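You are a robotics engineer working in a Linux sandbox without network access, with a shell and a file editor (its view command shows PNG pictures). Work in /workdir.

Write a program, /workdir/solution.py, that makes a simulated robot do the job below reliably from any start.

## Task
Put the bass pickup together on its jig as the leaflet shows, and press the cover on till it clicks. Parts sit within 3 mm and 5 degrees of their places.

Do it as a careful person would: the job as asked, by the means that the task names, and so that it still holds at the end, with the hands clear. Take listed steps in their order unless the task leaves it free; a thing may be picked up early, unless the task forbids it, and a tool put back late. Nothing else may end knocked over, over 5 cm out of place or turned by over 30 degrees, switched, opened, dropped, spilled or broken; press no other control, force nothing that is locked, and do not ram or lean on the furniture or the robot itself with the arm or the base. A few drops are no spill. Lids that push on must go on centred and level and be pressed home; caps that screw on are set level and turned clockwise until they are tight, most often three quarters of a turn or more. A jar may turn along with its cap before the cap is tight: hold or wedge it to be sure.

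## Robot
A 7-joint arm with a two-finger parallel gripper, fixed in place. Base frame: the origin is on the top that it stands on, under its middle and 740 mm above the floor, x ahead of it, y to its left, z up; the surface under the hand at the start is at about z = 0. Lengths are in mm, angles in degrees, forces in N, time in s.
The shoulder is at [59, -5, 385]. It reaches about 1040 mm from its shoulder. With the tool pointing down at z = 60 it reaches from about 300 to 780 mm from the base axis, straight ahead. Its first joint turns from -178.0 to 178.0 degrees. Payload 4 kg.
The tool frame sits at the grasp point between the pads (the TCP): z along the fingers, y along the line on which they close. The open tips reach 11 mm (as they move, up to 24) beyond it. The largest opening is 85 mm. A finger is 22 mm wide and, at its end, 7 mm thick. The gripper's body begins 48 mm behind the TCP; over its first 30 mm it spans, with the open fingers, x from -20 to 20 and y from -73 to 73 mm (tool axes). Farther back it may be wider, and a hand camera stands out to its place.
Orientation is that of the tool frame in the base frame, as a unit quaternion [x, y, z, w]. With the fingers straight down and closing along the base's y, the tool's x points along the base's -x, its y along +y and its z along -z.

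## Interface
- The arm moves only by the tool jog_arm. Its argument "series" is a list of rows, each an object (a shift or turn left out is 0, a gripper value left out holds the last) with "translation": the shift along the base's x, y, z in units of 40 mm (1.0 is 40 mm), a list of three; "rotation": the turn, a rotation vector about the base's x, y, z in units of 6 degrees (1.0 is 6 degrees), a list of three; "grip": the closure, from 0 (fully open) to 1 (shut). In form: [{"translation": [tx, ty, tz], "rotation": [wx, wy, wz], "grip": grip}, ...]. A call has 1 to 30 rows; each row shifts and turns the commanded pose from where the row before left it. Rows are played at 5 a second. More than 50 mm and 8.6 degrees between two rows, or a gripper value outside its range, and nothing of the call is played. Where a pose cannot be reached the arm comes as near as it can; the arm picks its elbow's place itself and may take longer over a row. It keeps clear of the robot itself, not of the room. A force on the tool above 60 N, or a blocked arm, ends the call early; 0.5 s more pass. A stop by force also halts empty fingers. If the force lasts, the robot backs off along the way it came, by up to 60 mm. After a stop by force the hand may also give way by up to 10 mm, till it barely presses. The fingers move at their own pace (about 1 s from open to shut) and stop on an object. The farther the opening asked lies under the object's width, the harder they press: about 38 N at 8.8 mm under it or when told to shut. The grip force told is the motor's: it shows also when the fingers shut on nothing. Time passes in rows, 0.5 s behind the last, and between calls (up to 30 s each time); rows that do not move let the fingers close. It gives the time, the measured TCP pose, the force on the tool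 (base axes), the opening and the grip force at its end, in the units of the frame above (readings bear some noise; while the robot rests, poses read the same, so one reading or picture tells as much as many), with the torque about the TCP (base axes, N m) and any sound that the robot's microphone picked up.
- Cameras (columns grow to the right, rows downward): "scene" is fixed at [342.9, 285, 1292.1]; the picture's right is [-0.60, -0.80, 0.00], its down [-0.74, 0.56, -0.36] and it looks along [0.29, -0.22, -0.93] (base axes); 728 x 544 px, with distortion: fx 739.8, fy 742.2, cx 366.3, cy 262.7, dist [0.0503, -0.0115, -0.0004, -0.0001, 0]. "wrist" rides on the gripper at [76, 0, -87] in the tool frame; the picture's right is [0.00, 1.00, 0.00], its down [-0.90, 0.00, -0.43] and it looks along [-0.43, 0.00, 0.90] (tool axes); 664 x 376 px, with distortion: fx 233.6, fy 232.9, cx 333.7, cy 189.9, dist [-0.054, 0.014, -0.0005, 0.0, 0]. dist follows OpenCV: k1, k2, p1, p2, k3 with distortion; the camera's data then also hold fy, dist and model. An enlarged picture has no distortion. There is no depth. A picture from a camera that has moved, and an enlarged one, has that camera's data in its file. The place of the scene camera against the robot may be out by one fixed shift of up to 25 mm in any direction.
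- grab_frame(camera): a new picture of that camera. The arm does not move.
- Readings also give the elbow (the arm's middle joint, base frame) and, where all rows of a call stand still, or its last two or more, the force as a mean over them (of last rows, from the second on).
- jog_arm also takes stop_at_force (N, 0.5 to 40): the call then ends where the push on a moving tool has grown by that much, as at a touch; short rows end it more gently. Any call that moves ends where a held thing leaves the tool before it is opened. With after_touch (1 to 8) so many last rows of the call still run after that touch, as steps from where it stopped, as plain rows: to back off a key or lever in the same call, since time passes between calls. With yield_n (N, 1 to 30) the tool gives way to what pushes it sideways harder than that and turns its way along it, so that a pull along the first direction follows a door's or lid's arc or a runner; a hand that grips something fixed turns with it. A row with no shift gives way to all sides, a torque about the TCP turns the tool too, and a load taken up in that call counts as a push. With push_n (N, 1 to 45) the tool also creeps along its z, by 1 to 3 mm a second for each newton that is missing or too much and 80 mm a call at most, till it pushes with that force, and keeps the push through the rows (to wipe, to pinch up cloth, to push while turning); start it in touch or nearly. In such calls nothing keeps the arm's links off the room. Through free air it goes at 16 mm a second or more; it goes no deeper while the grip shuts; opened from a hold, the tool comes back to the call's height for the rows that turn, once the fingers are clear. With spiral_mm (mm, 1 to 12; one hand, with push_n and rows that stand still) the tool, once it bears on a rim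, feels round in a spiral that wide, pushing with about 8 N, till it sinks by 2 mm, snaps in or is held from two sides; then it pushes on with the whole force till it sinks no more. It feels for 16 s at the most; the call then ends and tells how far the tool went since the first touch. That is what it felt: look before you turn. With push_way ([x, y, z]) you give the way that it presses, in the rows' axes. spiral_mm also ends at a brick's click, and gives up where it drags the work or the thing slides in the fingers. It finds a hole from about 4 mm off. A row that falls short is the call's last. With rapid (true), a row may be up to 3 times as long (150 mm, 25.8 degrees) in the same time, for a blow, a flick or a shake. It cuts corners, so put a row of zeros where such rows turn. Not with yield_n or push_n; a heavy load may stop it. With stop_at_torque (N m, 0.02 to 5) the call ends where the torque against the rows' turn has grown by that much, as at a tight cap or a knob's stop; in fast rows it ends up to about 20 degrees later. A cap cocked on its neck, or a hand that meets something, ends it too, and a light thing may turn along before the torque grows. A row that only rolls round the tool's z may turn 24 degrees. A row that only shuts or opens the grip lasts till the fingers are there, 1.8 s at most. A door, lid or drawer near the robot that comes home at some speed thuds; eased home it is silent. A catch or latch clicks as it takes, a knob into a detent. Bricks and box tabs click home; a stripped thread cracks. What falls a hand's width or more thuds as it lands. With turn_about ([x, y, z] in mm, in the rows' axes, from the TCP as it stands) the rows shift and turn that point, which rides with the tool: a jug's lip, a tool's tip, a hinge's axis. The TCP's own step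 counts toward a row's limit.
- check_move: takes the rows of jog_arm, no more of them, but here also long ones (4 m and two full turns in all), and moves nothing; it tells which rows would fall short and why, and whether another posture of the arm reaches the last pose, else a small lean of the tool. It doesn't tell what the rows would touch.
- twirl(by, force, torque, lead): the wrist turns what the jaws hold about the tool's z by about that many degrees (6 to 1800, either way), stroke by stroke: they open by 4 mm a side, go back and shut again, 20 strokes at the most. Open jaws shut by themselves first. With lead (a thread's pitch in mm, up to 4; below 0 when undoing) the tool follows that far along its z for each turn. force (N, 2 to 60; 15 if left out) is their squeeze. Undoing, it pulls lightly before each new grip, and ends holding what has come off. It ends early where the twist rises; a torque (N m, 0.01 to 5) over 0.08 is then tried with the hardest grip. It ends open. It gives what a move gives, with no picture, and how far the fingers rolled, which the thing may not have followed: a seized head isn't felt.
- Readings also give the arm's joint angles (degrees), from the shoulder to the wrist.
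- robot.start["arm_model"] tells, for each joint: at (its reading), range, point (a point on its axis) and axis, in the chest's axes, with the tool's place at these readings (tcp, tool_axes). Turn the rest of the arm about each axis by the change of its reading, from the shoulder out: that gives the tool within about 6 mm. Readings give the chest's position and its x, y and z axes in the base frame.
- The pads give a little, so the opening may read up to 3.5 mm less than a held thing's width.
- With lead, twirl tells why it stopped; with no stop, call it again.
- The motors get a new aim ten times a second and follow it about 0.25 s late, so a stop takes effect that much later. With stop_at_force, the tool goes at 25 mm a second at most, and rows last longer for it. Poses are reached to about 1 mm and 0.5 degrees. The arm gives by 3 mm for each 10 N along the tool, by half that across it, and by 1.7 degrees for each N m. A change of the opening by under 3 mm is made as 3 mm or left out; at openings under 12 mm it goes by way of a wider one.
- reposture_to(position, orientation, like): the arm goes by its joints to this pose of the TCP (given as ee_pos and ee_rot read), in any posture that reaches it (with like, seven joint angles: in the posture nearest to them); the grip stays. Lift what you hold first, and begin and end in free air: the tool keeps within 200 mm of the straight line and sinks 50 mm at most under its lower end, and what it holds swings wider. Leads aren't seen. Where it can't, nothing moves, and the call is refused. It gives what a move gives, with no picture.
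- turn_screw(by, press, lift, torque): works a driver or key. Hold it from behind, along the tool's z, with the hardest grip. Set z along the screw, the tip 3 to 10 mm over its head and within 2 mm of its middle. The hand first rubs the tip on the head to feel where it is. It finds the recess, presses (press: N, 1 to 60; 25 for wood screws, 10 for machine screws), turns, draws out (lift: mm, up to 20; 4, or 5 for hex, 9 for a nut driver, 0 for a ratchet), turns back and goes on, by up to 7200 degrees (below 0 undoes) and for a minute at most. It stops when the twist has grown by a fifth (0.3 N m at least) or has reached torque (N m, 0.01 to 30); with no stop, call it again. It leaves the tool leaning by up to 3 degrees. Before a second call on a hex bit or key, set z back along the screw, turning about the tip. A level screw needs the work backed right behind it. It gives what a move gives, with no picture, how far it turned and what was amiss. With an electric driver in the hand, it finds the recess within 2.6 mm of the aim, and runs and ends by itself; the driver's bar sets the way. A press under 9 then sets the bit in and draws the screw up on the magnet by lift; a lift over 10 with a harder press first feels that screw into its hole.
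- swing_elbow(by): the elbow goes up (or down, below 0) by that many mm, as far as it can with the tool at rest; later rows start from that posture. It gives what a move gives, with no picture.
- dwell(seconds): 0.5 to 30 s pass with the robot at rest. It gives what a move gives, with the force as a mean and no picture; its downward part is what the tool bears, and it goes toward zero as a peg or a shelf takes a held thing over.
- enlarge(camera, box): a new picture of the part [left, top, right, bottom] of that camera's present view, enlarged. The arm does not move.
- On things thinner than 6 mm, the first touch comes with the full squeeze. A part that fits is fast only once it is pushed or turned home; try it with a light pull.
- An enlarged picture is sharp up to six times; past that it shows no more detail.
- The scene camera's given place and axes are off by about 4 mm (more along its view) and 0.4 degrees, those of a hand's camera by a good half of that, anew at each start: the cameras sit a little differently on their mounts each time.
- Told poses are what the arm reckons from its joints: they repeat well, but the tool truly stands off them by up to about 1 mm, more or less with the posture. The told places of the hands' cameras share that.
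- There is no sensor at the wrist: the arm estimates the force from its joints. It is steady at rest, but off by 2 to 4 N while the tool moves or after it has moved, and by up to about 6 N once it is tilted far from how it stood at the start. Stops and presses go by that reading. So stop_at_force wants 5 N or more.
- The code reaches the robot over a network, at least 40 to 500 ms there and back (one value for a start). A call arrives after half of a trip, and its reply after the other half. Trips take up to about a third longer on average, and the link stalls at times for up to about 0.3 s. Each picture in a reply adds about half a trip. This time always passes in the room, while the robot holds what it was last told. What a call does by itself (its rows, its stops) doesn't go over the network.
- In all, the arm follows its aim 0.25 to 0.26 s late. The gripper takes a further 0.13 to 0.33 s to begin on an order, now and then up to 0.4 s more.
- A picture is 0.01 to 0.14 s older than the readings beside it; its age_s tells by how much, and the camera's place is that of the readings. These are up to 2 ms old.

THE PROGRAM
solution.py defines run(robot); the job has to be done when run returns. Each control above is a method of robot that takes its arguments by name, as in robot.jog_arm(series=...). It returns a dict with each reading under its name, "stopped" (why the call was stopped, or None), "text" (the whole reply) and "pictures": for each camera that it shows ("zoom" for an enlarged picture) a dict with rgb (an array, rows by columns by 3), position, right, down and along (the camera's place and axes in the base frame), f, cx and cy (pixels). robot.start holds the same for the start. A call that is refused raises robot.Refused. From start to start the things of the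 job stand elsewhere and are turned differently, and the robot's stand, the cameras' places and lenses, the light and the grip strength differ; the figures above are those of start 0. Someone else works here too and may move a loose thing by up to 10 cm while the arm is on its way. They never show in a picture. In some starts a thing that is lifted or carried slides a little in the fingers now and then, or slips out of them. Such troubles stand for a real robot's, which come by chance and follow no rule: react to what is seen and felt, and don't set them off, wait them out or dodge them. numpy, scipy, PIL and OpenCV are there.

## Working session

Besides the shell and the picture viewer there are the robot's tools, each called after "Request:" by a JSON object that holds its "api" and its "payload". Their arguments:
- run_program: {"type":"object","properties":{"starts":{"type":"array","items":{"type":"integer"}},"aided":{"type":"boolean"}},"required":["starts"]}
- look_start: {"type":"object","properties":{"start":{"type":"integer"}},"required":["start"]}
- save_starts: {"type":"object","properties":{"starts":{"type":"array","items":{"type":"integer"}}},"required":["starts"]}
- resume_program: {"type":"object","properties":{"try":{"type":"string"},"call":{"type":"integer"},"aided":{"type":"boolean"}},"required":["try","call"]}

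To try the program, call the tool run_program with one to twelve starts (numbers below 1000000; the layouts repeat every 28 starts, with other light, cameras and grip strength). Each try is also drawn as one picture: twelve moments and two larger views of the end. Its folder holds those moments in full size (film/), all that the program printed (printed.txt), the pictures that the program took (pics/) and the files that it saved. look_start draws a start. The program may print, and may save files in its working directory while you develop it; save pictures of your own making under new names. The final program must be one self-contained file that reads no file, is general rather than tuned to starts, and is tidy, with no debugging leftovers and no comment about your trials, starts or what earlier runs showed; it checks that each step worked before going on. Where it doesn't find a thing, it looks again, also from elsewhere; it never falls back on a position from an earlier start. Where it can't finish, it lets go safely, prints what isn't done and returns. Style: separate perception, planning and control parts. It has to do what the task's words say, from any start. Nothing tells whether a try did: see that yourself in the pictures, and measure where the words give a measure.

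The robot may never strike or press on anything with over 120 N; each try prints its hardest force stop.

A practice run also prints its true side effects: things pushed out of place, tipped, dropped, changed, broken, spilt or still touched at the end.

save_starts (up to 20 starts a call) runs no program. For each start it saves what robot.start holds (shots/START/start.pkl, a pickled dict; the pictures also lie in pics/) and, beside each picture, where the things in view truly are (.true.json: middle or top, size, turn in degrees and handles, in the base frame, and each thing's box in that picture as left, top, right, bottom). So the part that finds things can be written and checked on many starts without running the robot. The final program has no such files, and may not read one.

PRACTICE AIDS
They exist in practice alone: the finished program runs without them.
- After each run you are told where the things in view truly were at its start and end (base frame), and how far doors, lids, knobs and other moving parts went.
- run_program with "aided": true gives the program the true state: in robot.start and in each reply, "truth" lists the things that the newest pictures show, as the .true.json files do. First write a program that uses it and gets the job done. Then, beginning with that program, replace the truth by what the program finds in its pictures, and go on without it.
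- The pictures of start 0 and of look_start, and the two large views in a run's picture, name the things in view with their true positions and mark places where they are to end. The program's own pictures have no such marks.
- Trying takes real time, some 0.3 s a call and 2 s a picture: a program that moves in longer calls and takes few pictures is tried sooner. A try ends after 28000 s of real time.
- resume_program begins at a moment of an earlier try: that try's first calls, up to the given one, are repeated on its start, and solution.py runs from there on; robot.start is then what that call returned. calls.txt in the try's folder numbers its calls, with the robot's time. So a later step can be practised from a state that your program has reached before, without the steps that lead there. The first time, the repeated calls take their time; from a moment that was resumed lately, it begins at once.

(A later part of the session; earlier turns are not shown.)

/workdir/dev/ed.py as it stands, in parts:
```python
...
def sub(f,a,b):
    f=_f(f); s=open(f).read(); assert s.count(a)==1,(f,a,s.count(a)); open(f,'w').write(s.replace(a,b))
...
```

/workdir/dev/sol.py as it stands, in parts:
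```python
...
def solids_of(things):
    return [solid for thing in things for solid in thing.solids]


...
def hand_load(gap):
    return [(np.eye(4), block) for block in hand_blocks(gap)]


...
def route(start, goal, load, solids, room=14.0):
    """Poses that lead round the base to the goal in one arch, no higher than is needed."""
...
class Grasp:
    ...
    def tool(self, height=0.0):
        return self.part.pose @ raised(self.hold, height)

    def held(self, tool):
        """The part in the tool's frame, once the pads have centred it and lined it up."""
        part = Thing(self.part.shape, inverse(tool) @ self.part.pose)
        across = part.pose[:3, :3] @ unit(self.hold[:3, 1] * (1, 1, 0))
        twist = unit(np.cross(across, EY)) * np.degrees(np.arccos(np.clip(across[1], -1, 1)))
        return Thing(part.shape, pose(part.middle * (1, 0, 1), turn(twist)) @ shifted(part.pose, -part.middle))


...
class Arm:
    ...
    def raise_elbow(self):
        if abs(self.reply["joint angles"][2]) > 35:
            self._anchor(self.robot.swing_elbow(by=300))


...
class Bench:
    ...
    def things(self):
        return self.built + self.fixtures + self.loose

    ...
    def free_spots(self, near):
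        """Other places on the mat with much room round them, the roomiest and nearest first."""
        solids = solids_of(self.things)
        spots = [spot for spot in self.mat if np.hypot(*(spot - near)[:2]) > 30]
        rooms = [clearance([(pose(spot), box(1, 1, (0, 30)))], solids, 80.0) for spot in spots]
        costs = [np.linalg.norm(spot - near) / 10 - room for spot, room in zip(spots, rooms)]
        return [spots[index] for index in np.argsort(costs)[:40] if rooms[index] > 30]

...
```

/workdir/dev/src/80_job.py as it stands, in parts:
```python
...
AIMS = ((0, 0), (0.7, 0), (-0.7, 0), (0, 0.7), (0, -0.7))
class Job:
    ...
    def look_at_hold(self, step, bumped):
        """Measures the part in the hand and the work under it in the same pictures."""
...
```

```bash
cd /workdir && cat dev/src/50*.py
```

```text
# ======================================================================================
# Planning: room, reach and paths
# ======================================================================================

SHOULDER = np.array([60.0, 0.0, 385.0])
HAND_LENGTH = 309.5
NEAREST_WRIST, FARTHEST_WRIST = 250.0, 721.0
MOST_TWIST = 140.0
DOWN = np.diag([1.0, -1.0, -1.0])
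TABLE = (np.eye(4), box(2000, 2000, (-100, 0)))
CLUTTER = (np.eye(4), box(2000, 2000, (-100, POLE_LENGTH)))   # where a loose thing may stand unseen
STAND = [(np.eye(4), box(124, (-130, 217), (64, 99))),        # the robot's platform, column and round foot
         (pose(SHOULDER), box(50, 50, (-290, 70))),
         *[(spin((0, 0, yaw)), box(112, 30, (0, 25))) for yaw in range(0, 180, 30)]]


def packed(solids):
    """Middles, axes and half sizes of boxes."""
    frames, blocks = (np.array(values) for values in zip(*solids))
    axes = frames[:, :3, :3].transpose(0, 2, 1)
    middles = frames[:, :3, 3] + np.einsum("ni,nij->nj", blocks.mean(1), axes)
    return middles, axes, (blocks[:, 1] - blocks[:, 0]) / 2


def clearance(ours, theirs, enough=40.0):
    """The least room between two sets of boxes, by separating axes; negative if they meet."""
    if not ours or not theirs:
        return enough
    (middle_a, axes_a, half_a), (middle_b, axes_b, half_b) = packed(ours), packed(theirs)
    apart = middle_a[:, None] - middle_b
    outside = np.maximum(np.abs(np.einsum("abj,bij->abi", apart, axes_b)) - half_b, 0)
    a, b = np.nonzero(np.linalg.norm(outside, axis=2)
                      < np.linalg.norm(half_a, axis=1)[:, None] + enough)
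    if not len(a):
        return enough
    crossed = np.cross(axes_a[a][:, :, None], axes_b[b][:, None]).reshape(-1, 9, 3)
    ways = np.concatenate([axes_a[a], axes_b[b], crossed], axis=1)
    usable = np.linalg.norm(ways, axis=2) > 1e-3
    ways = unit(ways)
    room = np.abs(dot(ways, apart[a, b][:, None]))
    for axes, half in ((axes_a[a], half_a[a]), (axes_b[b], half_b[b])):
        room -= dot(np.abs(ways @ axes.transpose(0, 2, 1)), half[:, None])
    return float(min(np.where(usable, room, -np.inf).max(1).min(), enough))


def off_table(solids):
    return [solid for solid in solids if solid is not TABLE]


def swept(load, poses):
    """The boxes of a load, given in the tool frame, at each of the tool's poses."""
    return [(tool @ frame, block) for tool in poses for frame, block in load]


def hand_load(gap):
    return [(np.eye(4), block) for block in hand_blocks(gap)]


def polar(tool):
    """A tool pose as radius, bearing, height, twist against the bearing, roll and pitch."""
    offset, pointing = tool[:3, 3] - SHOULDER, tool[:3, 2]
    swing = unit(np.cross(pointing, -EZ)) * np.degrees(np.arccos(np.clip(-pointing[2], -1, 1)))
    upright = turn(swing) @ tool[:3, :3]
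    roll, pitch, _ = turn_vector(upright.T @ tool[:3, :3])
    return np.array([np.hypot(*offset[:2]), heading(offset), tool[2, 3],
                     wrap(heading(upright[:, 0]) - heading(offset)), roll, pitch])


def from_polar(radius, bearing, height, twist=0.0, roll=0.0, pitch=0.0):
    x, y, _ = SHOULDER + turn((0, 0, bearing))[:, 0] * radius
    return pose((x, y, height), turn((0, 0, bearing + twist)) @ DOWN @ turn((roll, pitch, 0)))


def in_reach(tool):
    wrist = apply(tool, -HAND_LENGTH * EZ) - SHOULDER
    return (np.hypot(*wrist[:2]) > NEAREST_WRIST and np.linalg.norm(wrist) < FARTHEST_WRIST
            and abs(polar(tool)[3]) < MOST_TWIST)


def raised_clear(tool, load, solids, room=20.0):
    """The pose, as much higher as the load needs to be clear of everything."""
    while tool[2, 3] < 420:
        lack = room - clearance(swept(load, [tool]), solids, room)
        if lack <= 0:
            break
        tool = raised(tool, max(lack, 3.0))
    return tool


def route(start, goal, load, solids, room=14.0):
    """Poses that lead round the base to the goal in one arch, no higher than is needed."""
    ends = np.array([polar(start), polar(goal)])
    change = np.abs(ends[1] - ends[0])
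    steps = int(max(distance(start, goal) / 14, (change[1] + change[3:].max()) / 3.5)) + 1
    stations = np.linspace(*ends, steps + 1)
    needs = np.array([raised_clear(from_polar(*station), load, solids + [CLUTTER], room)[2, 3]
                      for station in stations])
    lifts = np.pad(needs - stations[:, 2], 1)
    lifts = np.max([lifts[:-2], lifts[1:-1], lifts[2:]], axis=0)
    stations[:, 2] += np.minimum(np.maximum.accumulate(lifts), np.maximum.accumulate(lifts[::-1])[::-1])
    poses = [from_polar(*station) for station in stations]
    return poses[:1] + poses + poses[-1:] + [goal]


def viewpoint(point, height):
    """A pose of the tool from which the hand's camera looks down on a point."""
    radius, bearing = polar(pose(point))[:2]
    radius = np.clip(radius + 15, 275, 770)
    return from_polar(radius, bearing, height, pitch=max(radius - 640, 0) / 7)


def side_views(tool, load, solids, reach=55.0):
    """Poses to the left and right of the tool's, from which its camera sees depth."""
    poses = []
    for side in (-1, 1):
        for shift, rise in itertools.product((reach, 0.6 * reach), (5, 20, 35)):
            aside = raised(tool @ pose(side * shift * EY), rise)
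            if in_reach(aside) and clearance(swept(load, [aside]), solids) > 14:
                poses.append(aside)
                break
    return poses


# ======================================================================================
# Planning: grasps
# ======================================================================================

PITCHES = (0, 5, -5, 10, -10, 15, -15, 20, -20, 26, -26)
STEEP = PITCHES + (33, -33, 40, -40)
ACROSS, ENDWISE = (0, 180), (90, 270)
APPROACH, LONGEST_DRAG = 38.0, 42.0


@dataclass(frozen=True)
class Grip:
    """A way to hold a kind of part. Heights count from the part's underside."""

    width: float              # between the pads
    openings: tuple           # to come down with, the best first; the last is also for letting go
    tip_heights: tuple        # of the fingertips on the part, the best first
    offsets: tuple            # from the part's middle along the tool's x, the best first
    turns: tuple = ACROSS     # of the hand against the part
    pitches: tuple = PITCHES  # of the hand, about the line on which the pads close
    rolls: tuple = (0,)
    righting: float = 0.0     # the change of pitch that sets a fallen part upright
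    sink: float = 0.0         # how much farther the fingertips go, to feel for the ground
    seats: bool = False       # whether it suits the assembly, or only takes the part to a free spot


SLIGHT, ASKEW = (0, 3, -3, 6, -6), (0, 8, -8, 17, -17)
ALL_ROUND = tuple(range(0, 360, 15))

GRIPS = {
    PLATE: (Grip(KEEPER_WIDTH, (17.4,), (1.7,), (0, -9, 9, -18, 18), seats=True),
            Grip(38.0, (56, 46), (0.8, 2.0), (0, -14, 14, -26, 26), ACROSS, STEEP, ASKEW)),
    BAR: (Grip(BAR_WIDTH, (22, 16), (2.8,), (-4, -10, 2), seats=True),
          Grip(BAR_WIDTH, (22, 16), (1.7, 4.6), (0, -14, 14, -26, 26), rolls=ASKEW, sink=1.2),
          Grip(56.0, (70, 62), (2.0, 4.6), (0, -5, 5, -9, 9), ENDWISE)),
    COIL: (Grip(COIL_WIDTH, (52, 44, 39), (1.0, 7.0), (0, -12, 12, -24, 24), rolls=SLIGHT, seats=True),
           Grip(COIL_WIDTH, (46, 39), (3.0, 8.0), (0, -20, 20, -36, 36), ACROSS, STEEP, ASKEW)),
    POLE: (Grip(2 * POLE_RADIUS, (26, 16), (14.0, 18.5), (0, -4, 4), ALL_ROUND, seats=True),
           Grip(2 * POLE_RADIUS, (16,), (18.5, 22.3), (0, -7, 7), ALL_ROUND[::2], STEEP)),
    COVER: (Grip(COVER_WIDTH, (62, 55, 50), (8.0, 15.0), (0, -10, 10, -22, 22), rolls=SLIGHT, seats=True),
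            Grip(COVER_WIDTH, (56, 50), (10.0, 17.0), (0, -22, 22, -40, 40), ACROSS, STEEP, ASKEW)),
    BAR_ON_EDGE: (Grip(56.0, (70, 62), (3.2, 4.5), (3,), ENDWISE, (-15, -10, -20), righting=64),
                  Grip(BAR_HEIGHT, (22, 15), (1.5, 5.5), (0, -14, 14, -26, 26), rolls=ASKEW),
                  Grip(56.0, (70, 62), (2.0, 5.5), (0, -5, 5, -9, 9), ENDWISE)),
    LYING_POLE: (Grip(2 * POLE_RADIUS, (24, 15), (0.7,), (0,), ACROSS, (-30, -34, -27), righting=90, sink=1.8),
                 Grip(2 * POLE_RADIUS, (24, 15), (0.8, 2.3), (0, -9, 9, -16, 16), sink=1.2),
                 Grip(POLE_LENGTH, (40, 32), (0.8, 3.5), (0, -5, 5, -9, 9), ENDWISE)),
}


@dataclass
class Grasp:
    """A way to take a part."""

    part: Thing
    grip: Grip
    hold: np.ndarray      # the tool in the part's frame
    cost: float
    opening: float = 0.0
    end: float = None     # the part's turn against its seat; None if it goes to a free spot first
    pull: object = None   # the way to drag the part, if the shut fingertips only rest on it

    def tool(self, height=0.0):
        return self.part.pose @ raised(self.hold, height)

    def held(self, tool):
        """The part in the tool's frame, once the pads have centred it and lined it up."""
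        part = Thing(self.part.shape, inverse(tool) @ self.part.pose)
        across = part.pose[:3, :3] @ unit(self.hold[:3, 1] * (1, 1, 0))
        twist = unit(np.cross(across, EY)) * np.degrees(np.arccos(np.clip(across[1], -1, 1)))
        return Thing(part.shape, pose(part.middle * (1, 0, 1), turn(twist)) @ shifted(part.pose, -part.middle))


def twist_cost(tool):
    return (abs(polar(tool)[3]) / 90) ** 3


def holds(part, grip):
    """The grasps of one grip that are in reach; no corner of a pad on the part is too low."""
    for yaw, height, offset, pitch, roll in itertools.product(
            grip.turns, grip.tip_heights, grip.offsets, grip.pitches, grip.rolls):
        overhang = min(PAD_HALF_WIDTH - PAD_CORNER, part.shape.size[int(grip.turns == ENDWISE)] / 2)
        tip = height + np.abs(np.sin(np.radians([pitch, roll]))) @ (overhang, grip.width / 2)
        hold = (spin((0, 0, yaw)) @ pose((offset, 0, tip), DOWN @ turn((roll, pitch, 0)))
                @ pose(-tip_reach(grip.width) * EZ))
        tool = part.pose @ hold
        if in_reach(tool) and in_reach(raised(tool, 2 * APPROACH)):
            cost = abs(offset - grip.offsets[0]) / 12 + abs(pitch - grip.pitches[0]) / 6 + (pitch < 0) * 0.3
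            cost += abs(roll) ** 0.7 + twist_cost(tool) + 2.0 * grip.tip_heights.index(height)
            yield Grasp(part, grip, hold, cost)


def with_room(grasp, solids):
    """Gives the grasp the best opening that has room to go in and to shut; tells whether there is one."""
    way_in, options = [grasp.tool(height) for height in (0, 12, 25, APPROACH)], []
    room_above = clearance(swept(hand_load(FULL_OPENING), way_in[-1:]), solids, 12.0)
    for rank, opening in enumerate(grasp.grip.openings):
        shutting = [solid for gap in np.linspace(grasp.grip.width, opening, 4)[:-1] for solid in hand_load(gap)]
        hand = swept(hand_load(opening), way_in) + swept(shutting, way_in[:1])
        room = min(clearance(hand, off_table(solids), 5.0), room_above)
        if room > 0.4 and clearance(hand, [TABLE], 1.0) > -0.3:
            tightness = 0.6 * (5.0 - room) + 3.0 * max(1.6 - room, 0) + 0.2 * (12.0 - room_above)
            options.append((0.7 * rank + tightness, opening))
    if options:
        grasp.cost, grasp.opening = grasp.cost + min(options)[0], min(options)[1]
    return bool(options)


def best_grasps(options, usable, count=6):
    chosen = []
    for grasp in sorted(options, key=lambda grasp: grasp.cost):
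        if len(chosen) >= count and grasp.cost > chosen[count - 1].cost:
            break
        if usable(grasp):
            chosen = sorted(chosen + [grasp], key=lambda grasp: grasp.cost)
    return chosen[:count]


def seating_grasps(part, seat, solids):
    """The ways to take a part straight to its seat, the best first."""
    def usable(grasp):
        held, ends = grasp.held(grasp.tool()), []
        body = [solid for solid in hand_load(grasp.grip.width) if solid[1][1, 2] < -20]
        for end in np.array(ACROSS) - 15 * round(yaw_of(grasp.hold) / 15):
            placed = seat @ spin((0, 0, end)) @ inverse(held.pose)
            room = clearance(swept(body, [placed]), solids, 12.0) if in_reach(placed) else 0.0
            if room > 0.5:
                ends.append((twist_cost(placed) + 0.2 * (12.0 - room), end))
        if ends:
            grasp.cost, grasp.end = grasp.cost + min(ends)[0], min(ends)[1]
        return bool(ends) and with_room(grasp, solids)

    return best_grasps((grasp for grip in GRIPS[part.shape] if grip.seats for grasp in holds(part, grip)), usable)


def can_take_up(part, solids):
    """Whether the part's first grip is in reach and has room."""
    return any(with_room(grasp, solids) for grasp in holds(part, GRIPS[part.shape][0]))


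def parking_poses(held, grip, spots, solids):
    """The tool's poses that set a held part upright on those of the spots that suit."""
    upright = held.pose[:3, :3].T @ turn((0, grip.righting, 0))
    upright = turn((0, 0, -heading(upright[:, 1]) - 90)) @ upright
    load = hand_load(grip.openings[0]) + held.solids
    for spot, twist in itertools.product(spots, (0, -45, 45, -90, 90)):
        tool = pose(spot, turn((0, 0, polar(pose(spot))[1] + twist)) @ upright)
        tool = shifted(tool, spot - apply(tool, held.middle))
        lowest = [apply(tool, points)[:, 2].min() for points in (held.bounds(), pad_corners(grip.width))]
        tool = raised(tool, -min(lowest))
        if (in_reach(tool) and in_reach(raised(tool, 2 * APPROACH))
                and clearance(swept(load, [tool]), off_table(solids), 12.0) >= 12.0
                and clearance(swept(load, [tool]), [TABLE], 1.0) > -1.0
                and (grip.righting or can_take_up(Thing(held.shape, tool @ held.pose), solids))):
            yield tool


def parking_grasps(part, spots, solids):
    """The ways to move a part to a free spot, and to set it upright there if it has fallen."""
    def usable(grasp):
        poses = parking_poses(grasp.held(grasp.tool()), grasp.grip, spots, solids)
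        return with_room(grasp, solids) and next(poses, None) is not None

    for grip in GRIPS[part.shape]:
        if not grip.seats:
            yield from best_grasps(holds(part, grip), usable, 3)


def ways_out(part, solids, allowed):
    """The shifts after which a part lies in the open, or one short shift from it; the shortest first.

    A part that lies too close to the arm's base also has to move away from that.
    """
    def room(shift):
        return clearance([(shifted(frame, shift), block) for frame, block in part.solids], off_table(solids))

    def free(start, shift):
        shifts = np.linspace(start, start + shift, int(np.linalg.norm(shift) / 4) + 2)
        return allowed(part.middle + start + 2 * shift) and all(room(each) > least for each in shifts)

    def handy(shift):
        before, after = (polar(frame)[0] for frame in (part.pose, shifted(part.pose, shift)))
        return after > min(before + 22, NEAREST_WRIST - 40) and room(shift) > 7

    least = min(room(0 * EX), 0.0) - 1.5
    ways = circle(0, 1.0, 16)[0] @ levelled(part.pose)[:3, :3].T
    for length, onward in ((14, 0), (28, 0), (14, 14), (28, 14), (56, 14), (84, 14)):
        for shift in sorted(length * ways, key=room, reverse=True):
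            if free(0 * EX, shift) and any(handy(shift + more) and free(shift, more) for more in onward * ways):
                yield shift


def dragging_grasps(part, solids, allowed):
    """The ways to drag a part out of a tight place with the shut fingertips on its top.

    The part lags behind the fingertips, so they go farther than it has to.
    """
    def usable(grasp):
        ends = [shifted(grasp.tool(), share * grasp.pull) for share in (0.25, 0.5, 0.75, 1.0)]
        return with_room(grasp, solids) and clearance(swept(hand_load(0), ends), solids, 2.0) > 0.8

    touch = Grip(0.0, (0.0,), (part.shape.size[2],), (0, -4, 4, -8, 8), ALL_ROUND[::2], STEEP)
    for shift in itertools.islice(ways_out(part, solids, allowed), 4):
        pull = unit(shift) * min(1.5 * np.linalg.norm(shift), LONGEST_DRAG)
        yield from best_grasps((replace(grasp, pull=pull) for grasp in holds(part, touch)), usable, 1)
```

```bash
cd /workdir && cat dev/src/60*.py dev/src/40*.py dev/src/00*.py; cat dev/wrap.py; cat dev/summ.sh
```

```text
# ======================================================================================
# Control
# ======================================================================================

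class Trouble(Exception):
    """A step did not go as planned."""


class OutOfReach(Trouble):
    """The arm came as near to a pose as it could."""


class Arm:
    """Moves the tool through poses. It keeps its own account of the commanded pose, since the
    motors reach that only to about a millimetre."""

    def __init__(self, robot):
        self.robot = robot
        self.closure = 0.0
        self.holding = self.heard_click = False
        self._note(robot.start)
        self.aim = self.tool

    def _note(self, reply):
        self.reply = reply
        self.tool = pose(reply["ee_pos"], Rotation.from_quat(reply["ee_rot"]).as_matrix())
        self.gap = float(reply["finger_gap"])
        sounds = " ".join(line for line in reply["text"].splitlines() if line.startswith("heard"))
        self.heard_click |= "snap" in sounds or "click" in sounds

    def _anchor(self, reply):
        self._note(reply)
        self.aim = self.tool

    def _rows(self, poses, step, swing=8.0):
        rows, last = [], self.aim
        for frame in poses:
            shift = frame[:3, 3] - last[:3, 3]
            vector = turn_vector(frame[:3, :3] @ last[:3, :3].T)
            count = int(max(np.linalg.norm(shift) / step, np.linalg.norm(vector) / swing)) + 1
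            rows += [{"translation": (shift / count / 40).tolist(),
                      "rotation": (vector / count / 6).tolist(), "grip": self.closure}] * count
            last = frame
        return rows

    def can_reach(self, poses):
        rows = self._rows(poses, 1000.0, 90.0)
        return "every row is in reach" in self.robot.check_move(series=rows[:30])["text"]

    def _play(self, poses, step, **options):
        """Plays the way through the poses; tells whether it ran to its end."""
        rows = self._rows(poses + poses[-1:], step)
        for first in range(0, len(rows), 30):
            self._note(self.robot.jog_arm(series=rows[first:first + 30], **options))
            if self.reply["stopped"] or "out of reach" in self.reply["text"]:
                self.aim = self.tool
                if "left the tool" in self.reply["text"]:
                    self.holding = False
                    raise Trouble("the part slipped out of the fingers")
                return False
        self.aim = poses[-1]
        if distance(self.aim, self.tool) > 2.5 or angle_between(self.aim, self.tool) > 1.5:
            self.aim = self.tool
        return True

    def move(self, poses, step=36.0, **options):
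        if not self._play(list(poses), step, **options):
            if "out of reach" in self.reply["text"] and not self.reply["stopped"]:
                raise OutOfReach("a pose was out of reach")
            raise Trouble(f"the arm was stopped on its way ({self.reply['stopped']})")

    def home_in(self, goal, up, play):
        """Comes down to a pose in stages, and takes out the error that each stage shows.

        The motors pass over very small changes, so each correction rides on a longer move.
        """
        lag = np.zeros(3)
        for gains in ((1.0, 0.5), (0.4, 0.4), (0.3, 0.3)):
            self.move([shifted(goal, 7.0 * up - lag) @ spin((0, 0, 1.6))], stop_at_force=15.0)
            for height, gain in zip((3.5, 0.0), gains):
                self.move([shifted(goal, height * up - lag)], stop_at_force=15.0)
                error = self.tool[:3, 3] - goal[:3, 3] - height * up
                lag += gain * error
            if np.linalg.norm(np.cross(error, up)) < play:
                return

    def feel(self, goal, up):
        """Goes slowly down to the goal's level, or till a touch; gives what is left."""
        def left():
            return float((self.tool[:3, 3] - goal[:3, 3]) @ up)

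        self._play([shifted(self.aim, -left() * up)], 3.0, stop_at_force=8.0)
        return left()

    def wipe(self, shift, depth):
        """Slides over what the tool rests on, aiming a little under it, and then lets up."""
        start = pose(self.tool[:3, 3], self.aim[:3, :3])
        self.move([raised(start, -depth), shifted(start, shift - depth * EZ)], step=1.5)
        self.aim = pose(self.tool[:3, 3], self.aim[:3, :3])

    def press(self, force, seconds):
        """Pushes straight down with a set force."""
        rows = [{"grip": self.closure}] * int(5 * seconds)
        self._anchor(self.robot.jog_arm(series=rows, push_n=force, push_way=[0, 0, -1]))

    def rise(self, height):
        self.move([raised(self.aim, height)], step=12.0)

    def lift_clear(self, height):
        """Rises, and goes on if something that clung to the hand stops that."""
        goal = raised(self.aim, height)
        try:
            self.move([goal], step=12.0)
        except Trouble:
            self._play([goal], 12.0)

    def open_to(self, gap):
        self.closure = float(np.clip(1 - gap / FULL_OPENING, 0, 1))
        for _ in range(2):
            self._note(self.robot.jog_arm(series=[{"grip": self.closure}]))
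        self.holding = self.gap > gap + 3

    def shut(self):
        self.open_to(0.0)

    def unwind(self):
        """Takes the plain posture, elbow up and wrist untwisted, at about the same place in free air."""
        _, bearing, height = polar(self.aim)[:3]
        for radius, share in itertools.product((450, 410), (1.0, 0.8, 0.6)):
            goal = from_polar(radius, share * bearing, height)
            with contextlib.suppress(self.robot.Refused):
                self._anchor(self.robot.reposture_to(
                    position=goal[:3, 3].tolist(), like=[float(share * bearing), 15, 0, 95, 0, 70, 0],
                    orientation=Rotation.from_matrix(goal[:3, :3]).as_quat().tolist()))
                return

    def raise_elbow(self):
        if abs(self.reply["joint angles"][2]) > 35:
            self._anchor(self.robot.swing_elbow(by=300))


# ======================================================================================
# Perception: the hand's camera
# ======================================================================================

class Eyes:
    """Takes pictures with the hand's camera."""

    def __init__(self, robot, arm):
        self.robot, self.arm = robot, arm
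        self.lens = View(robot.grab_frame(camera="wrist")["pictures"]["wrist"])
        self.told_mount = self.mount = inverse(arm.tool) @ self.lens.pose

    def _view(self, picture):
        view = View(picture)
        view.tool = pose(self.arm.tool[:3, 3], (view.pose @ inverse(self.told_mount))[:3, :3])
        view.pose = view.tool @ self.mount
        view.hiders = [(view.tool, block) for block in finger_blocks(self.arm.gap)]
        return view

    def calibrate(self):
        """Finds how the camera truly sits on the hand from a picture of the open pads."""
        span = box(14, self.arm.gap / 2 + 12, (-32, 18))
        view = self.close(apply(self.arm.tool, corners(span)))
        view.pose, view.hiders = self.told_mount, []
        pads, fits = pads_shape(self.arm.gap), []
        for shift in itertools.product((0, -3.5, 3.5), repeat=3):
            motion, match = fit_motion([Thing(pads, pose(shift))], [view], (9, 9, 9, 2, 2, 2),
                                       2.5, pivot=view.eye + shift)
            fits.append((match, motion @ pose(shift)))
            if match > 0.9:
                break
        match, motion = max(fits, key=lambda entry: entry[0])
        self.mount = inverse(motion) @ self.told_mount
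        return match

    def wide(self):
        return self._view(self.robot.grab_frame(camera="wrist")["pictures"]["wrist"])

    def _pixels(self, points):
        camera = self.arm.tool @ self.mount
        return self.lens.pixels(apply(inverse(camera), points))

    def faces(self, point):
        """Whether a point is near, well inside the picture and not behind the fingers."""
        local, eye = apply(inverse(self.arm.tool), point[None]), self.mount[:3, 3]
        hidden = any(crosses(block + [[-8.0], [8.0]], local, eye)[0]
                     for block in finger_blocks(self.arm.gap))
        sight = apply(self.arm.tool, eye) - point
        return (not hidden and self.lens.contains(self._pixels(point[None]), 35)[0]
                and np.linalg.norm(sight) < 360 and 12 < np.degrees(np.arccos(unit(sight)[2])) < 45)

    def close(self, points):
        """An enlarged picture of the part of the view that holds the points."""
        pixels, size = self._pixels(points), self.lens.size - 1
        low, high = np.clip(pixels.min(0), 0, size), np.clip(pixels.max(0), 0, size)
        half = size / 2 * max(((high - low) / size).max(), 1 / 6)
        middle = np.clip((low + high) / 2, half, size - half)
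        frame = [int(round(value)) for value in (*(middle - half), *(middle + half))]
        return self._view(self.robot.enlarge(camera="wrist", box=frame)["pictures"]["zoom"])
"""Puts a bass pickup together on its jig: plate, two bars, coil, four pole pieces, cover.

The file has these parts: geometry, models of the parts and the hand, perception (finds and
measures things in pictures), planning (grasps and paths), control (moves the arm) and the job.
"""

import contextlib
import itertools
from dataclasses import dataclass, replace

import cv2
import numpy as np
from scipy.spatial.transform import Rotation
"""Development wrapper: records all calls, logs fits and errors against the truth."""
import sys,pickle,time,traceback,os,glob
sys.path.insert(0,'/workdir/dev')
import numpy as np, sol
from sol import *
np.set_printoptions(suppress=True,precision=2,linewidth=220)
N={'pickup base plate':PLATE,'ferrite bar':BAR,'pole piece':POLE,'wound coil':COIL,'pickup cover':COVER,'drilled block':BLOCK,'parts rest':REST,'leaflet':LEAFLET}
SH={s.name:s for s in(JIG,PLATE,BAR,COIL,POLE,COVER,REST,BLOCK,LEAFLET,BAR_ON_EDGE,LYING_POLE)}
class Rec:
    def __init__(s,robot):
        s.r=robot; s.start=robot.start; s.Refused=robot.Refused; s.calls=[]; s.truth=robot.start.get('truth'); s.f=open('log.txt','w'); s.clock=0; s.fits=[]; s.states={}; s.drop=None; s.most=800
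    def __getattr__(s,name):
        def call(**k):
            try: r=getattr(s.r,name)(**k)
            except s.Refused as e:
                s.calls.append((name,k,e.args)); s.log('REFUSED',name,e); raise
            if len(s.calls)>s.most: raise Enough()
            s.calls.append((name,k,r)); s.clock=r.get('clock',s.clock)
            if r.get('truth'): s.truth=r['truth']
            t=r.get('text','')
            if name not in('check_move','swing_elbow') and not ('changed by' in (r.get('stopped') or '') and k.get('stop_at_force')==8 and 'heard' not in t) and (r.get('stopped') or 'out of reach' in t or 'heard' in t): s.log('EVENT',name,str(r.get('stopped'))[:50],'|',r.get('ee_pos'),' ; '.join(l for l in t.split('\n') if l.startswith('heard') or 'out of reach' in l)[:100])
            return r
        return call
    def log(s,*a): print('%3d %4.0f'%(len(s.calls),s.clock),*a,file=s.f,flush=True)
    def alltruth(s): return [t for c in s.calls if isinstance(c[2],dict) for t in c[2].get('truth',[])]+(s.start.get('truth') or [])
    def save(s): pickle.dump((s.start,s.calls),open('rec.pkl','wb')); pickle.dump(s.fits,open('fits.pkl','wb')); pickle.dump(s.states,open('states.pkl','wb'))
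def near(t,truth):
    c=[k for k in truth or [] if N.get(k['name']) is t.kind and t.shape is not LEAFLET]
    return min(c,key=lambda k:np.linalg.norm(t.middle-k['centre'])) if c else None
def desc(t,truth=None):
    o='%s %s y%.0f t%.1f m%.2f'%(t.shape.name,t.pose[:3,3].round(1),yaw_of(t.pose),tilt_of(t.pose),t.match); k=near(t,truth)
    if k: o+=' | e%s y%.0f t%d %s'%((t.middle-k['centre']).round(1),wrap(yaw_of(t.pose)-k['yaw'],180),k['tilt'],k['foot_top_z'])
    return o
def trace(rec,owner,name,fmt,pre=None):
    f=getattr(owner,name); f=getattr(f,'orig',f)
    def g(*a,**k):
        if pre: pre(*a,**k)
        r=f(*a,**k); m=fmt(r,*a,**k)
        if m: rec.log(name,m)
        return r
    g.orig=f; setattr(owner,name,g)
def rel(p): return '%s r%s'%(p[:3,3].round(2),turn_vector(p[:3,:3]).round(1))
def pack(ts): return [(t.shape.name,t.pose.copy(),t.match) for t in ts]
def unpack(ts): return [Thing(SH[n],p.copy(),m) for n,p,m in ts]
def state(b): return dict(built=pack(b.built),fixtures=pack(b.fixtures),loose=pack(b.loose),ghosts=pack(b.ghosts),mat=b.mat,outline=b.outline,mount=b.eyes.mount,n=b.soundings)
def restore(b,s):
    for k in('built','fixtures','loose','ghosts'): setattr(b,k,unpack(s[k]))
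    b.mat=s['mat']; b.outline=s.get('outline',np.float32([[-2e3,-2e3],[2e3,-2e3],[2e3,2e3],[-2e3,2e3]])); b.eyes.mount=s['mount']; b.soundings=s.get('n',1)
def instrument(rec):
    def snap(b,tag): rec.states[len(rec.calls)]=dict(state(b),tag=tag)
    short=lambda ts:' '.join('%s(%d,%d,%d t%d m%.2f)'%(t.shape.name[:4],*t.pose[:3,3],tilt_of(t.pose),t.match) for t in ts)
    trace(rec,Eyes,'calibrate',lambda r,e: 'match %.2f %s'%(r,rel(inverse(e.told_mount)@e.mount))+(np.save('mount.npy',e.mount) or ''))
    trace(rec,sol,'find_leaflet',lambda r,top,v: '%d views '%len(v)+' '.join('%s y%.1f m%.2f s%.2f'%(apply(t.pose,(0,148.5,0)).round(),yaw_of(t.pose),t.match,sheet_scores(top,[t.pose])[0]) for t in r)+' | '+str([(k['centre'],k['yaw']) for k in rec.alltruth() if k['name']=='leaflet'][-1:]))
    trace(rec,Bench,'survey',lambda r,b,*a,**k: 'mat %d '%len(b.mat)+short(b.things))
    trace(rec,Bench,'_find_parts',lambda *a,**k:None,lambda b,*a,**k: snap(b,('find',a[1],a[2],len(a[0]))))
    trace(rec,Bench,'look_again',lambda r,b,p,*a: 'GONE '+desc(p,rec.truth) if r is None else desc(r,rec.truth)+' mv %.1f'%distance(r.pose,p.pose))
    trace(rec,Job,'choose',lambda r,j,s,*a: '%s grip %s end %s cost %.1f open %d polar %s'%(r.part.shape.name,GRIPS[r.part.shape].index(r.grip) if r.pull is None else 'DRAG %s'%r.pull.round(),r.end,r.cost,r.opening,polar(r.tool()).round()))
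    trace(rec,Arm,'shut',lambda r,a: 'gap %.1f force %s'%(a.gap,a.reply['finger_force']))
    trace(rec,Arm,'feel',lambda r,a,g,*x,**k: None if any(f.name=='lower' for f in traceback.extract_stack()) else '%.1f off %s F %s'%(r,(a.tool[:3,3]-g[:3,3]).round(1)[:2],a.reply['wrist_force']))
    trace(rec,Arm,'wipe',lambda r,a,sh,d: 'want %s went %s F %s'%(sh.round(1),(a.tool[:3,3]-rec.p0).round(1),a.reply['wrist_force']),lambda a,*x: setattr(rec,'p0',a.tool[:3,3].copy()))
    trace(rec,Job,'lower',lambda r,j,s: '%.1f at %s'%(r,rel(inverse(j.seat(s))@j.arm.tool@j.held.pose@spin((0,0,-j.grasp.end)))))
    trace(rec,Arm,'press',lambda r,a,*x,**k: '%s z %.1f F %s'%(a.heard_click,a.tool[2,3],a.reply['wrist_force']))
    trace(rec,Job,'park',lambda r,j: '%s'%polar(j.arm.tool).round())
    def ff(r,things,views,*a,**k):
        if len(views)<=3 and views[0].focal>240 and hasattr(views[0],'tool') and things[0].shape.name!='pads':
            rec.fits.append((len(rec.calls),[(t.shape.name,r[0]@t.pose) for t in things],r[1]))
    trace(rec,sol,'fit_motion',ff)
    trace(rec,Job,'install',lambda r,j,s: None,lambda j,s: (snap(j.bench,'install'),rec.log('=====',s.title)))
    work=lambda j:' '.join('%s%s'%(k['name'].split()[-1][:3],[int(v) for v in k['foot_top_z']]) for k in rec.truth or [] if np.hypot(*(j.bench.jig.pose[:2,3]-k['centre'][:2]))<45)
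    trace(rec,Job,'inspect',lambda r,j,s: 'm%.2f %s'%(r.match,rel(inverse(j.seat(s))@r.pose)))
    trace(rec,Job,'check',lambda r,j,s,f: '%s '%r+work(j))
    trace(rec,Bench,'search',lambda r,b,p: '%s -> '%p.round()+'; '.join(desc(t,rec.truth) for t in b.loose if np.linalg.norm(t.middle-p)<110 and t.kind is rec.step.shape))
    trace(rec,Job,'attempt',lambda *a:None,lambda j,s: setattr(rec,'step',s))
    def inhand(r,j,s,**k):
        m=Thing(s.shape,j.arm.tool@j.held.pose); k=near(m,rec.truth); d=j.held.pose@inverse(rec.before.pose)
        o='m%.2f d%s r%s'%(j.held.match,(j.held.middle-rec.before.middle).round(1),turn_vector(d[:3,:3]).round(1))
        if k: o+=' | exy %s foot %.1f vs %s t%d'%(((m.middle-k['centre'])@j.arm.tool[:3,:3])[:2].round(1),m.bounds()[:,2].min(),k['foot_top_z'],k['tilt'])
        return o
    trace(rec,Job,'look_at_hold',inhand,lambda j,s,**k: setattr(rec,'before',j.held))
class Enough(BaseException): pass
def inject(rec,drops):
    """Practice only: lets go of a part on its way. drops: step title -> list of (share of the way, extra shift)."""
    f=Job.set_in
    def g(j,step):
        todo=drops.get(step.title)
        if not todo: return f(j,step)
        d=todo.pop(0); a=j.arm
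        goal=j.tool_over(step,step.entry+10)
        if np.isscalar(d):
            way=route(a.aim,goal,hand_load(a.gap)+j.held.solids,j.bench.solids(),9.0); n=max(int(len(way)*d),2)
            a.move(way[:n],15); step_=way[min(n,len(way)-1)][:3,3]-way[n-1][:3,3]; v=unit(step_)*12
        else:
            j.bench.go(pose(j.seat(step)[:3,:3]@np.array(d[:3],float))@goal@spin(d[3:] or (0,0,0)),j.held.solids); v=np.zeros(3)
        a.closure=max(0,1-(a.gap+14)/85.2); a.move([shifted(a.aim,v*3)],14); a.open_to(a.gap+5); a.closure=1.0; a.holding=False
        raise Trouble('DROPPED')
    Job.set_in=g
def main(robot,limit=99,resume=None,drops=None,until=None,explore_only=False,most=800):
    rec=Rec(robot); rec.most=most; instrument(rec); n=[0]
    if drops: inject(rec,{k:list(v) for k,v in drops.items()})
    def pr(*a):
        print(*a); rec.log('PRINT',*a); n[0]+=1
        if n[0]>limit: raise Enough()
    sol.print=pr
    if resume:
        s=pickle.load(open(f'/workdir/runs/{resume[0]}/states.pkl','rb'))[resume[1]]; np.save('mount.npy',s['mount'])
        def assemble(j):
            restore(j.bench,s); j.to_do=j.to_do[len(j.bench.built)-1:until]
            while j.to_do: j.install(j.to_do[0])
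        Job.assemble=assemble
    if explore_only:
        def assemble(j):
            j.bench.explore(); rec.states[len(rec.calls)]=dict(state(j.bench),tag='install')
            for t in j.bench.things: rec.log('THING',desc(t,rec.alltruth()))
            print('missing',[s.name for s in PARTS if j.bench.missing(s)],'ghosts',len(j.bench.ghosts))
        Job.assemble=assemble
    try: sol.run(rec)
    except Enough: pass
    except Exception: rec.log(traceback.format_exc()[-900:]); print('CRASH')
    rec.save()
#!/bin/bash
# summary of logged runs with a prefix
for d in /workdir/runs/$1*; do echo "## $(basename $d) $(grep -c 'check True' $d/log.txt) ok; end: $(grep 'check ' $d/log.txt | tail -1 | sed 's/.*check //' | tr -d ' ' | cut -c1-130)"; grep -E "DRAG|PRINT|search|GONE|check False|park|REFUSED|EVENT|Error|survey" $d/log.txt | grep -v -E "heard: snap|held thing left" | awk '!(/survey/ && n++==0)' | cut -c1-${2:-170}; done
```

```bash
cd /workdir && cp -r dev/src dev/src_v7 && python3 - <<'E'
import sys; sys.path.insert(0,'/workdir/dev')
from ed import sub, between
sub('70','''        load = hand_load(self.arm.gap) + list(carried)
        return route(self.arm.aim, goal, load, self.solids(), 9.0 if carried else 14.0)
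''','''        """The way over the things. The robot's stand overhangs, so rising is no way round that."""
        load, solids = hand_load(self.arm.gap) + list(carried), solids_of(self.things) + [TABLE]
        return route(self.arm.aim, goal, load, solids, 9.0 if carried else 14.0)
''')
sub('80','''            self.look_at_hold(step, bumped=(x, y) != AIMS[0])
''','''            self.look_at_hold(step, bumped=(x, y) != AIMS[0])
            if self.held.match < HELD_MATCH:
                break
''')
sub('80','''        bench, spots = self.bench, self.bench.free_spots(self.arm.tool[:3, 3])
''','''        self.arm.raise_elbow()
        bench, spots = self.bench, self.bench.free_spots(self.arm.tool[:3, 3])
''')
E
sed -n 25,45p dev/src/80_job.py; grep -n "MATCH" dev/src/[1-4]*.py | head -20; grep -h "look_at_hold" runs/04[89]*/log.txt runs/050*/log.txt runs/038*/log.txt | awk '{print $4}' | sort | uniq -c | head -20
```

```text
      for number, y in enumerate((-POCKET_OFFSET, POCKET_OFFSET), 1)],
    Step("coil on its posts", COIL, PLATE, (0, 0, PLATE_THICKNESS + BAR_HEIGHT), 7.0, 0.0, 0.5),
    *[Step(f"pole piece {number}", POLE, COIL, (x, 0, -BAR_HEIGHT), COIL_TOP, COIL_TOP, 0.4)
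      for number, x in enumerate(POLE_PLACES, 1)],
    Step("cover pressed on", COVER, COIL, (0, 0, -BAR_HEIGHT), POLE_LENGTH, 0.0, 0.5),
]
ATTEMPTS, SURVEYS = 12, 8                # at most, for one part and for the whole job
OVERSHOOT = 2.0                          # by which a move goes on past the touch that it seeks
OFF_KEEPER, OFF_STOP = 1.8, 3.2          # a bar's distances from them as it comes down
AIMS = ((0, 0), (0.7, 0), (-0.7, 0), (0, 0.7), (0, -0.7))


class Job:
    def __init__(self, robot):
        self.arm = Arm(robot)
        self.eyes = Eyes(robot, self.arm)
        self.bench = Bench(self.arm, self.eyes)
        self.to_do = list(STEPS)
        self.grasp = None    # how the hand holds a part
        self.held = None     # that part, with its pose in the tool frame
        self.misses = 0      # grasps that failed in this step
dev/src/35_detect.py:12:GOOD_MATCH, FAIR_MATCH = 0.55, 0.44
dev/src/35_detect.py:206:def find_things(top, views, shape, wanted, known=(), levels=(0.0,), least_match=GOOD_MATCH):
dev/src/35_detect.py:410:    if pole.match > GOOD_MATCH + 0.05 * (under_top < level - 9):
      1 m0.24
      1 m0.47
      1 m0.49
      2 m0.50
      1 m0.51
      1 m0.52
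      1 m0.59
      1 m0.62
      1 m0.68
      1 m0.70
      1 m0.71
      1 m0.72
      2 m0.73
      1 m0.74
      3 m0.77
      1 m0.78
      1 m0.79
      1 m0.80
      2 m0.81
      4 m0.83grep: runs/038*/log.txt: No such file or directory
```

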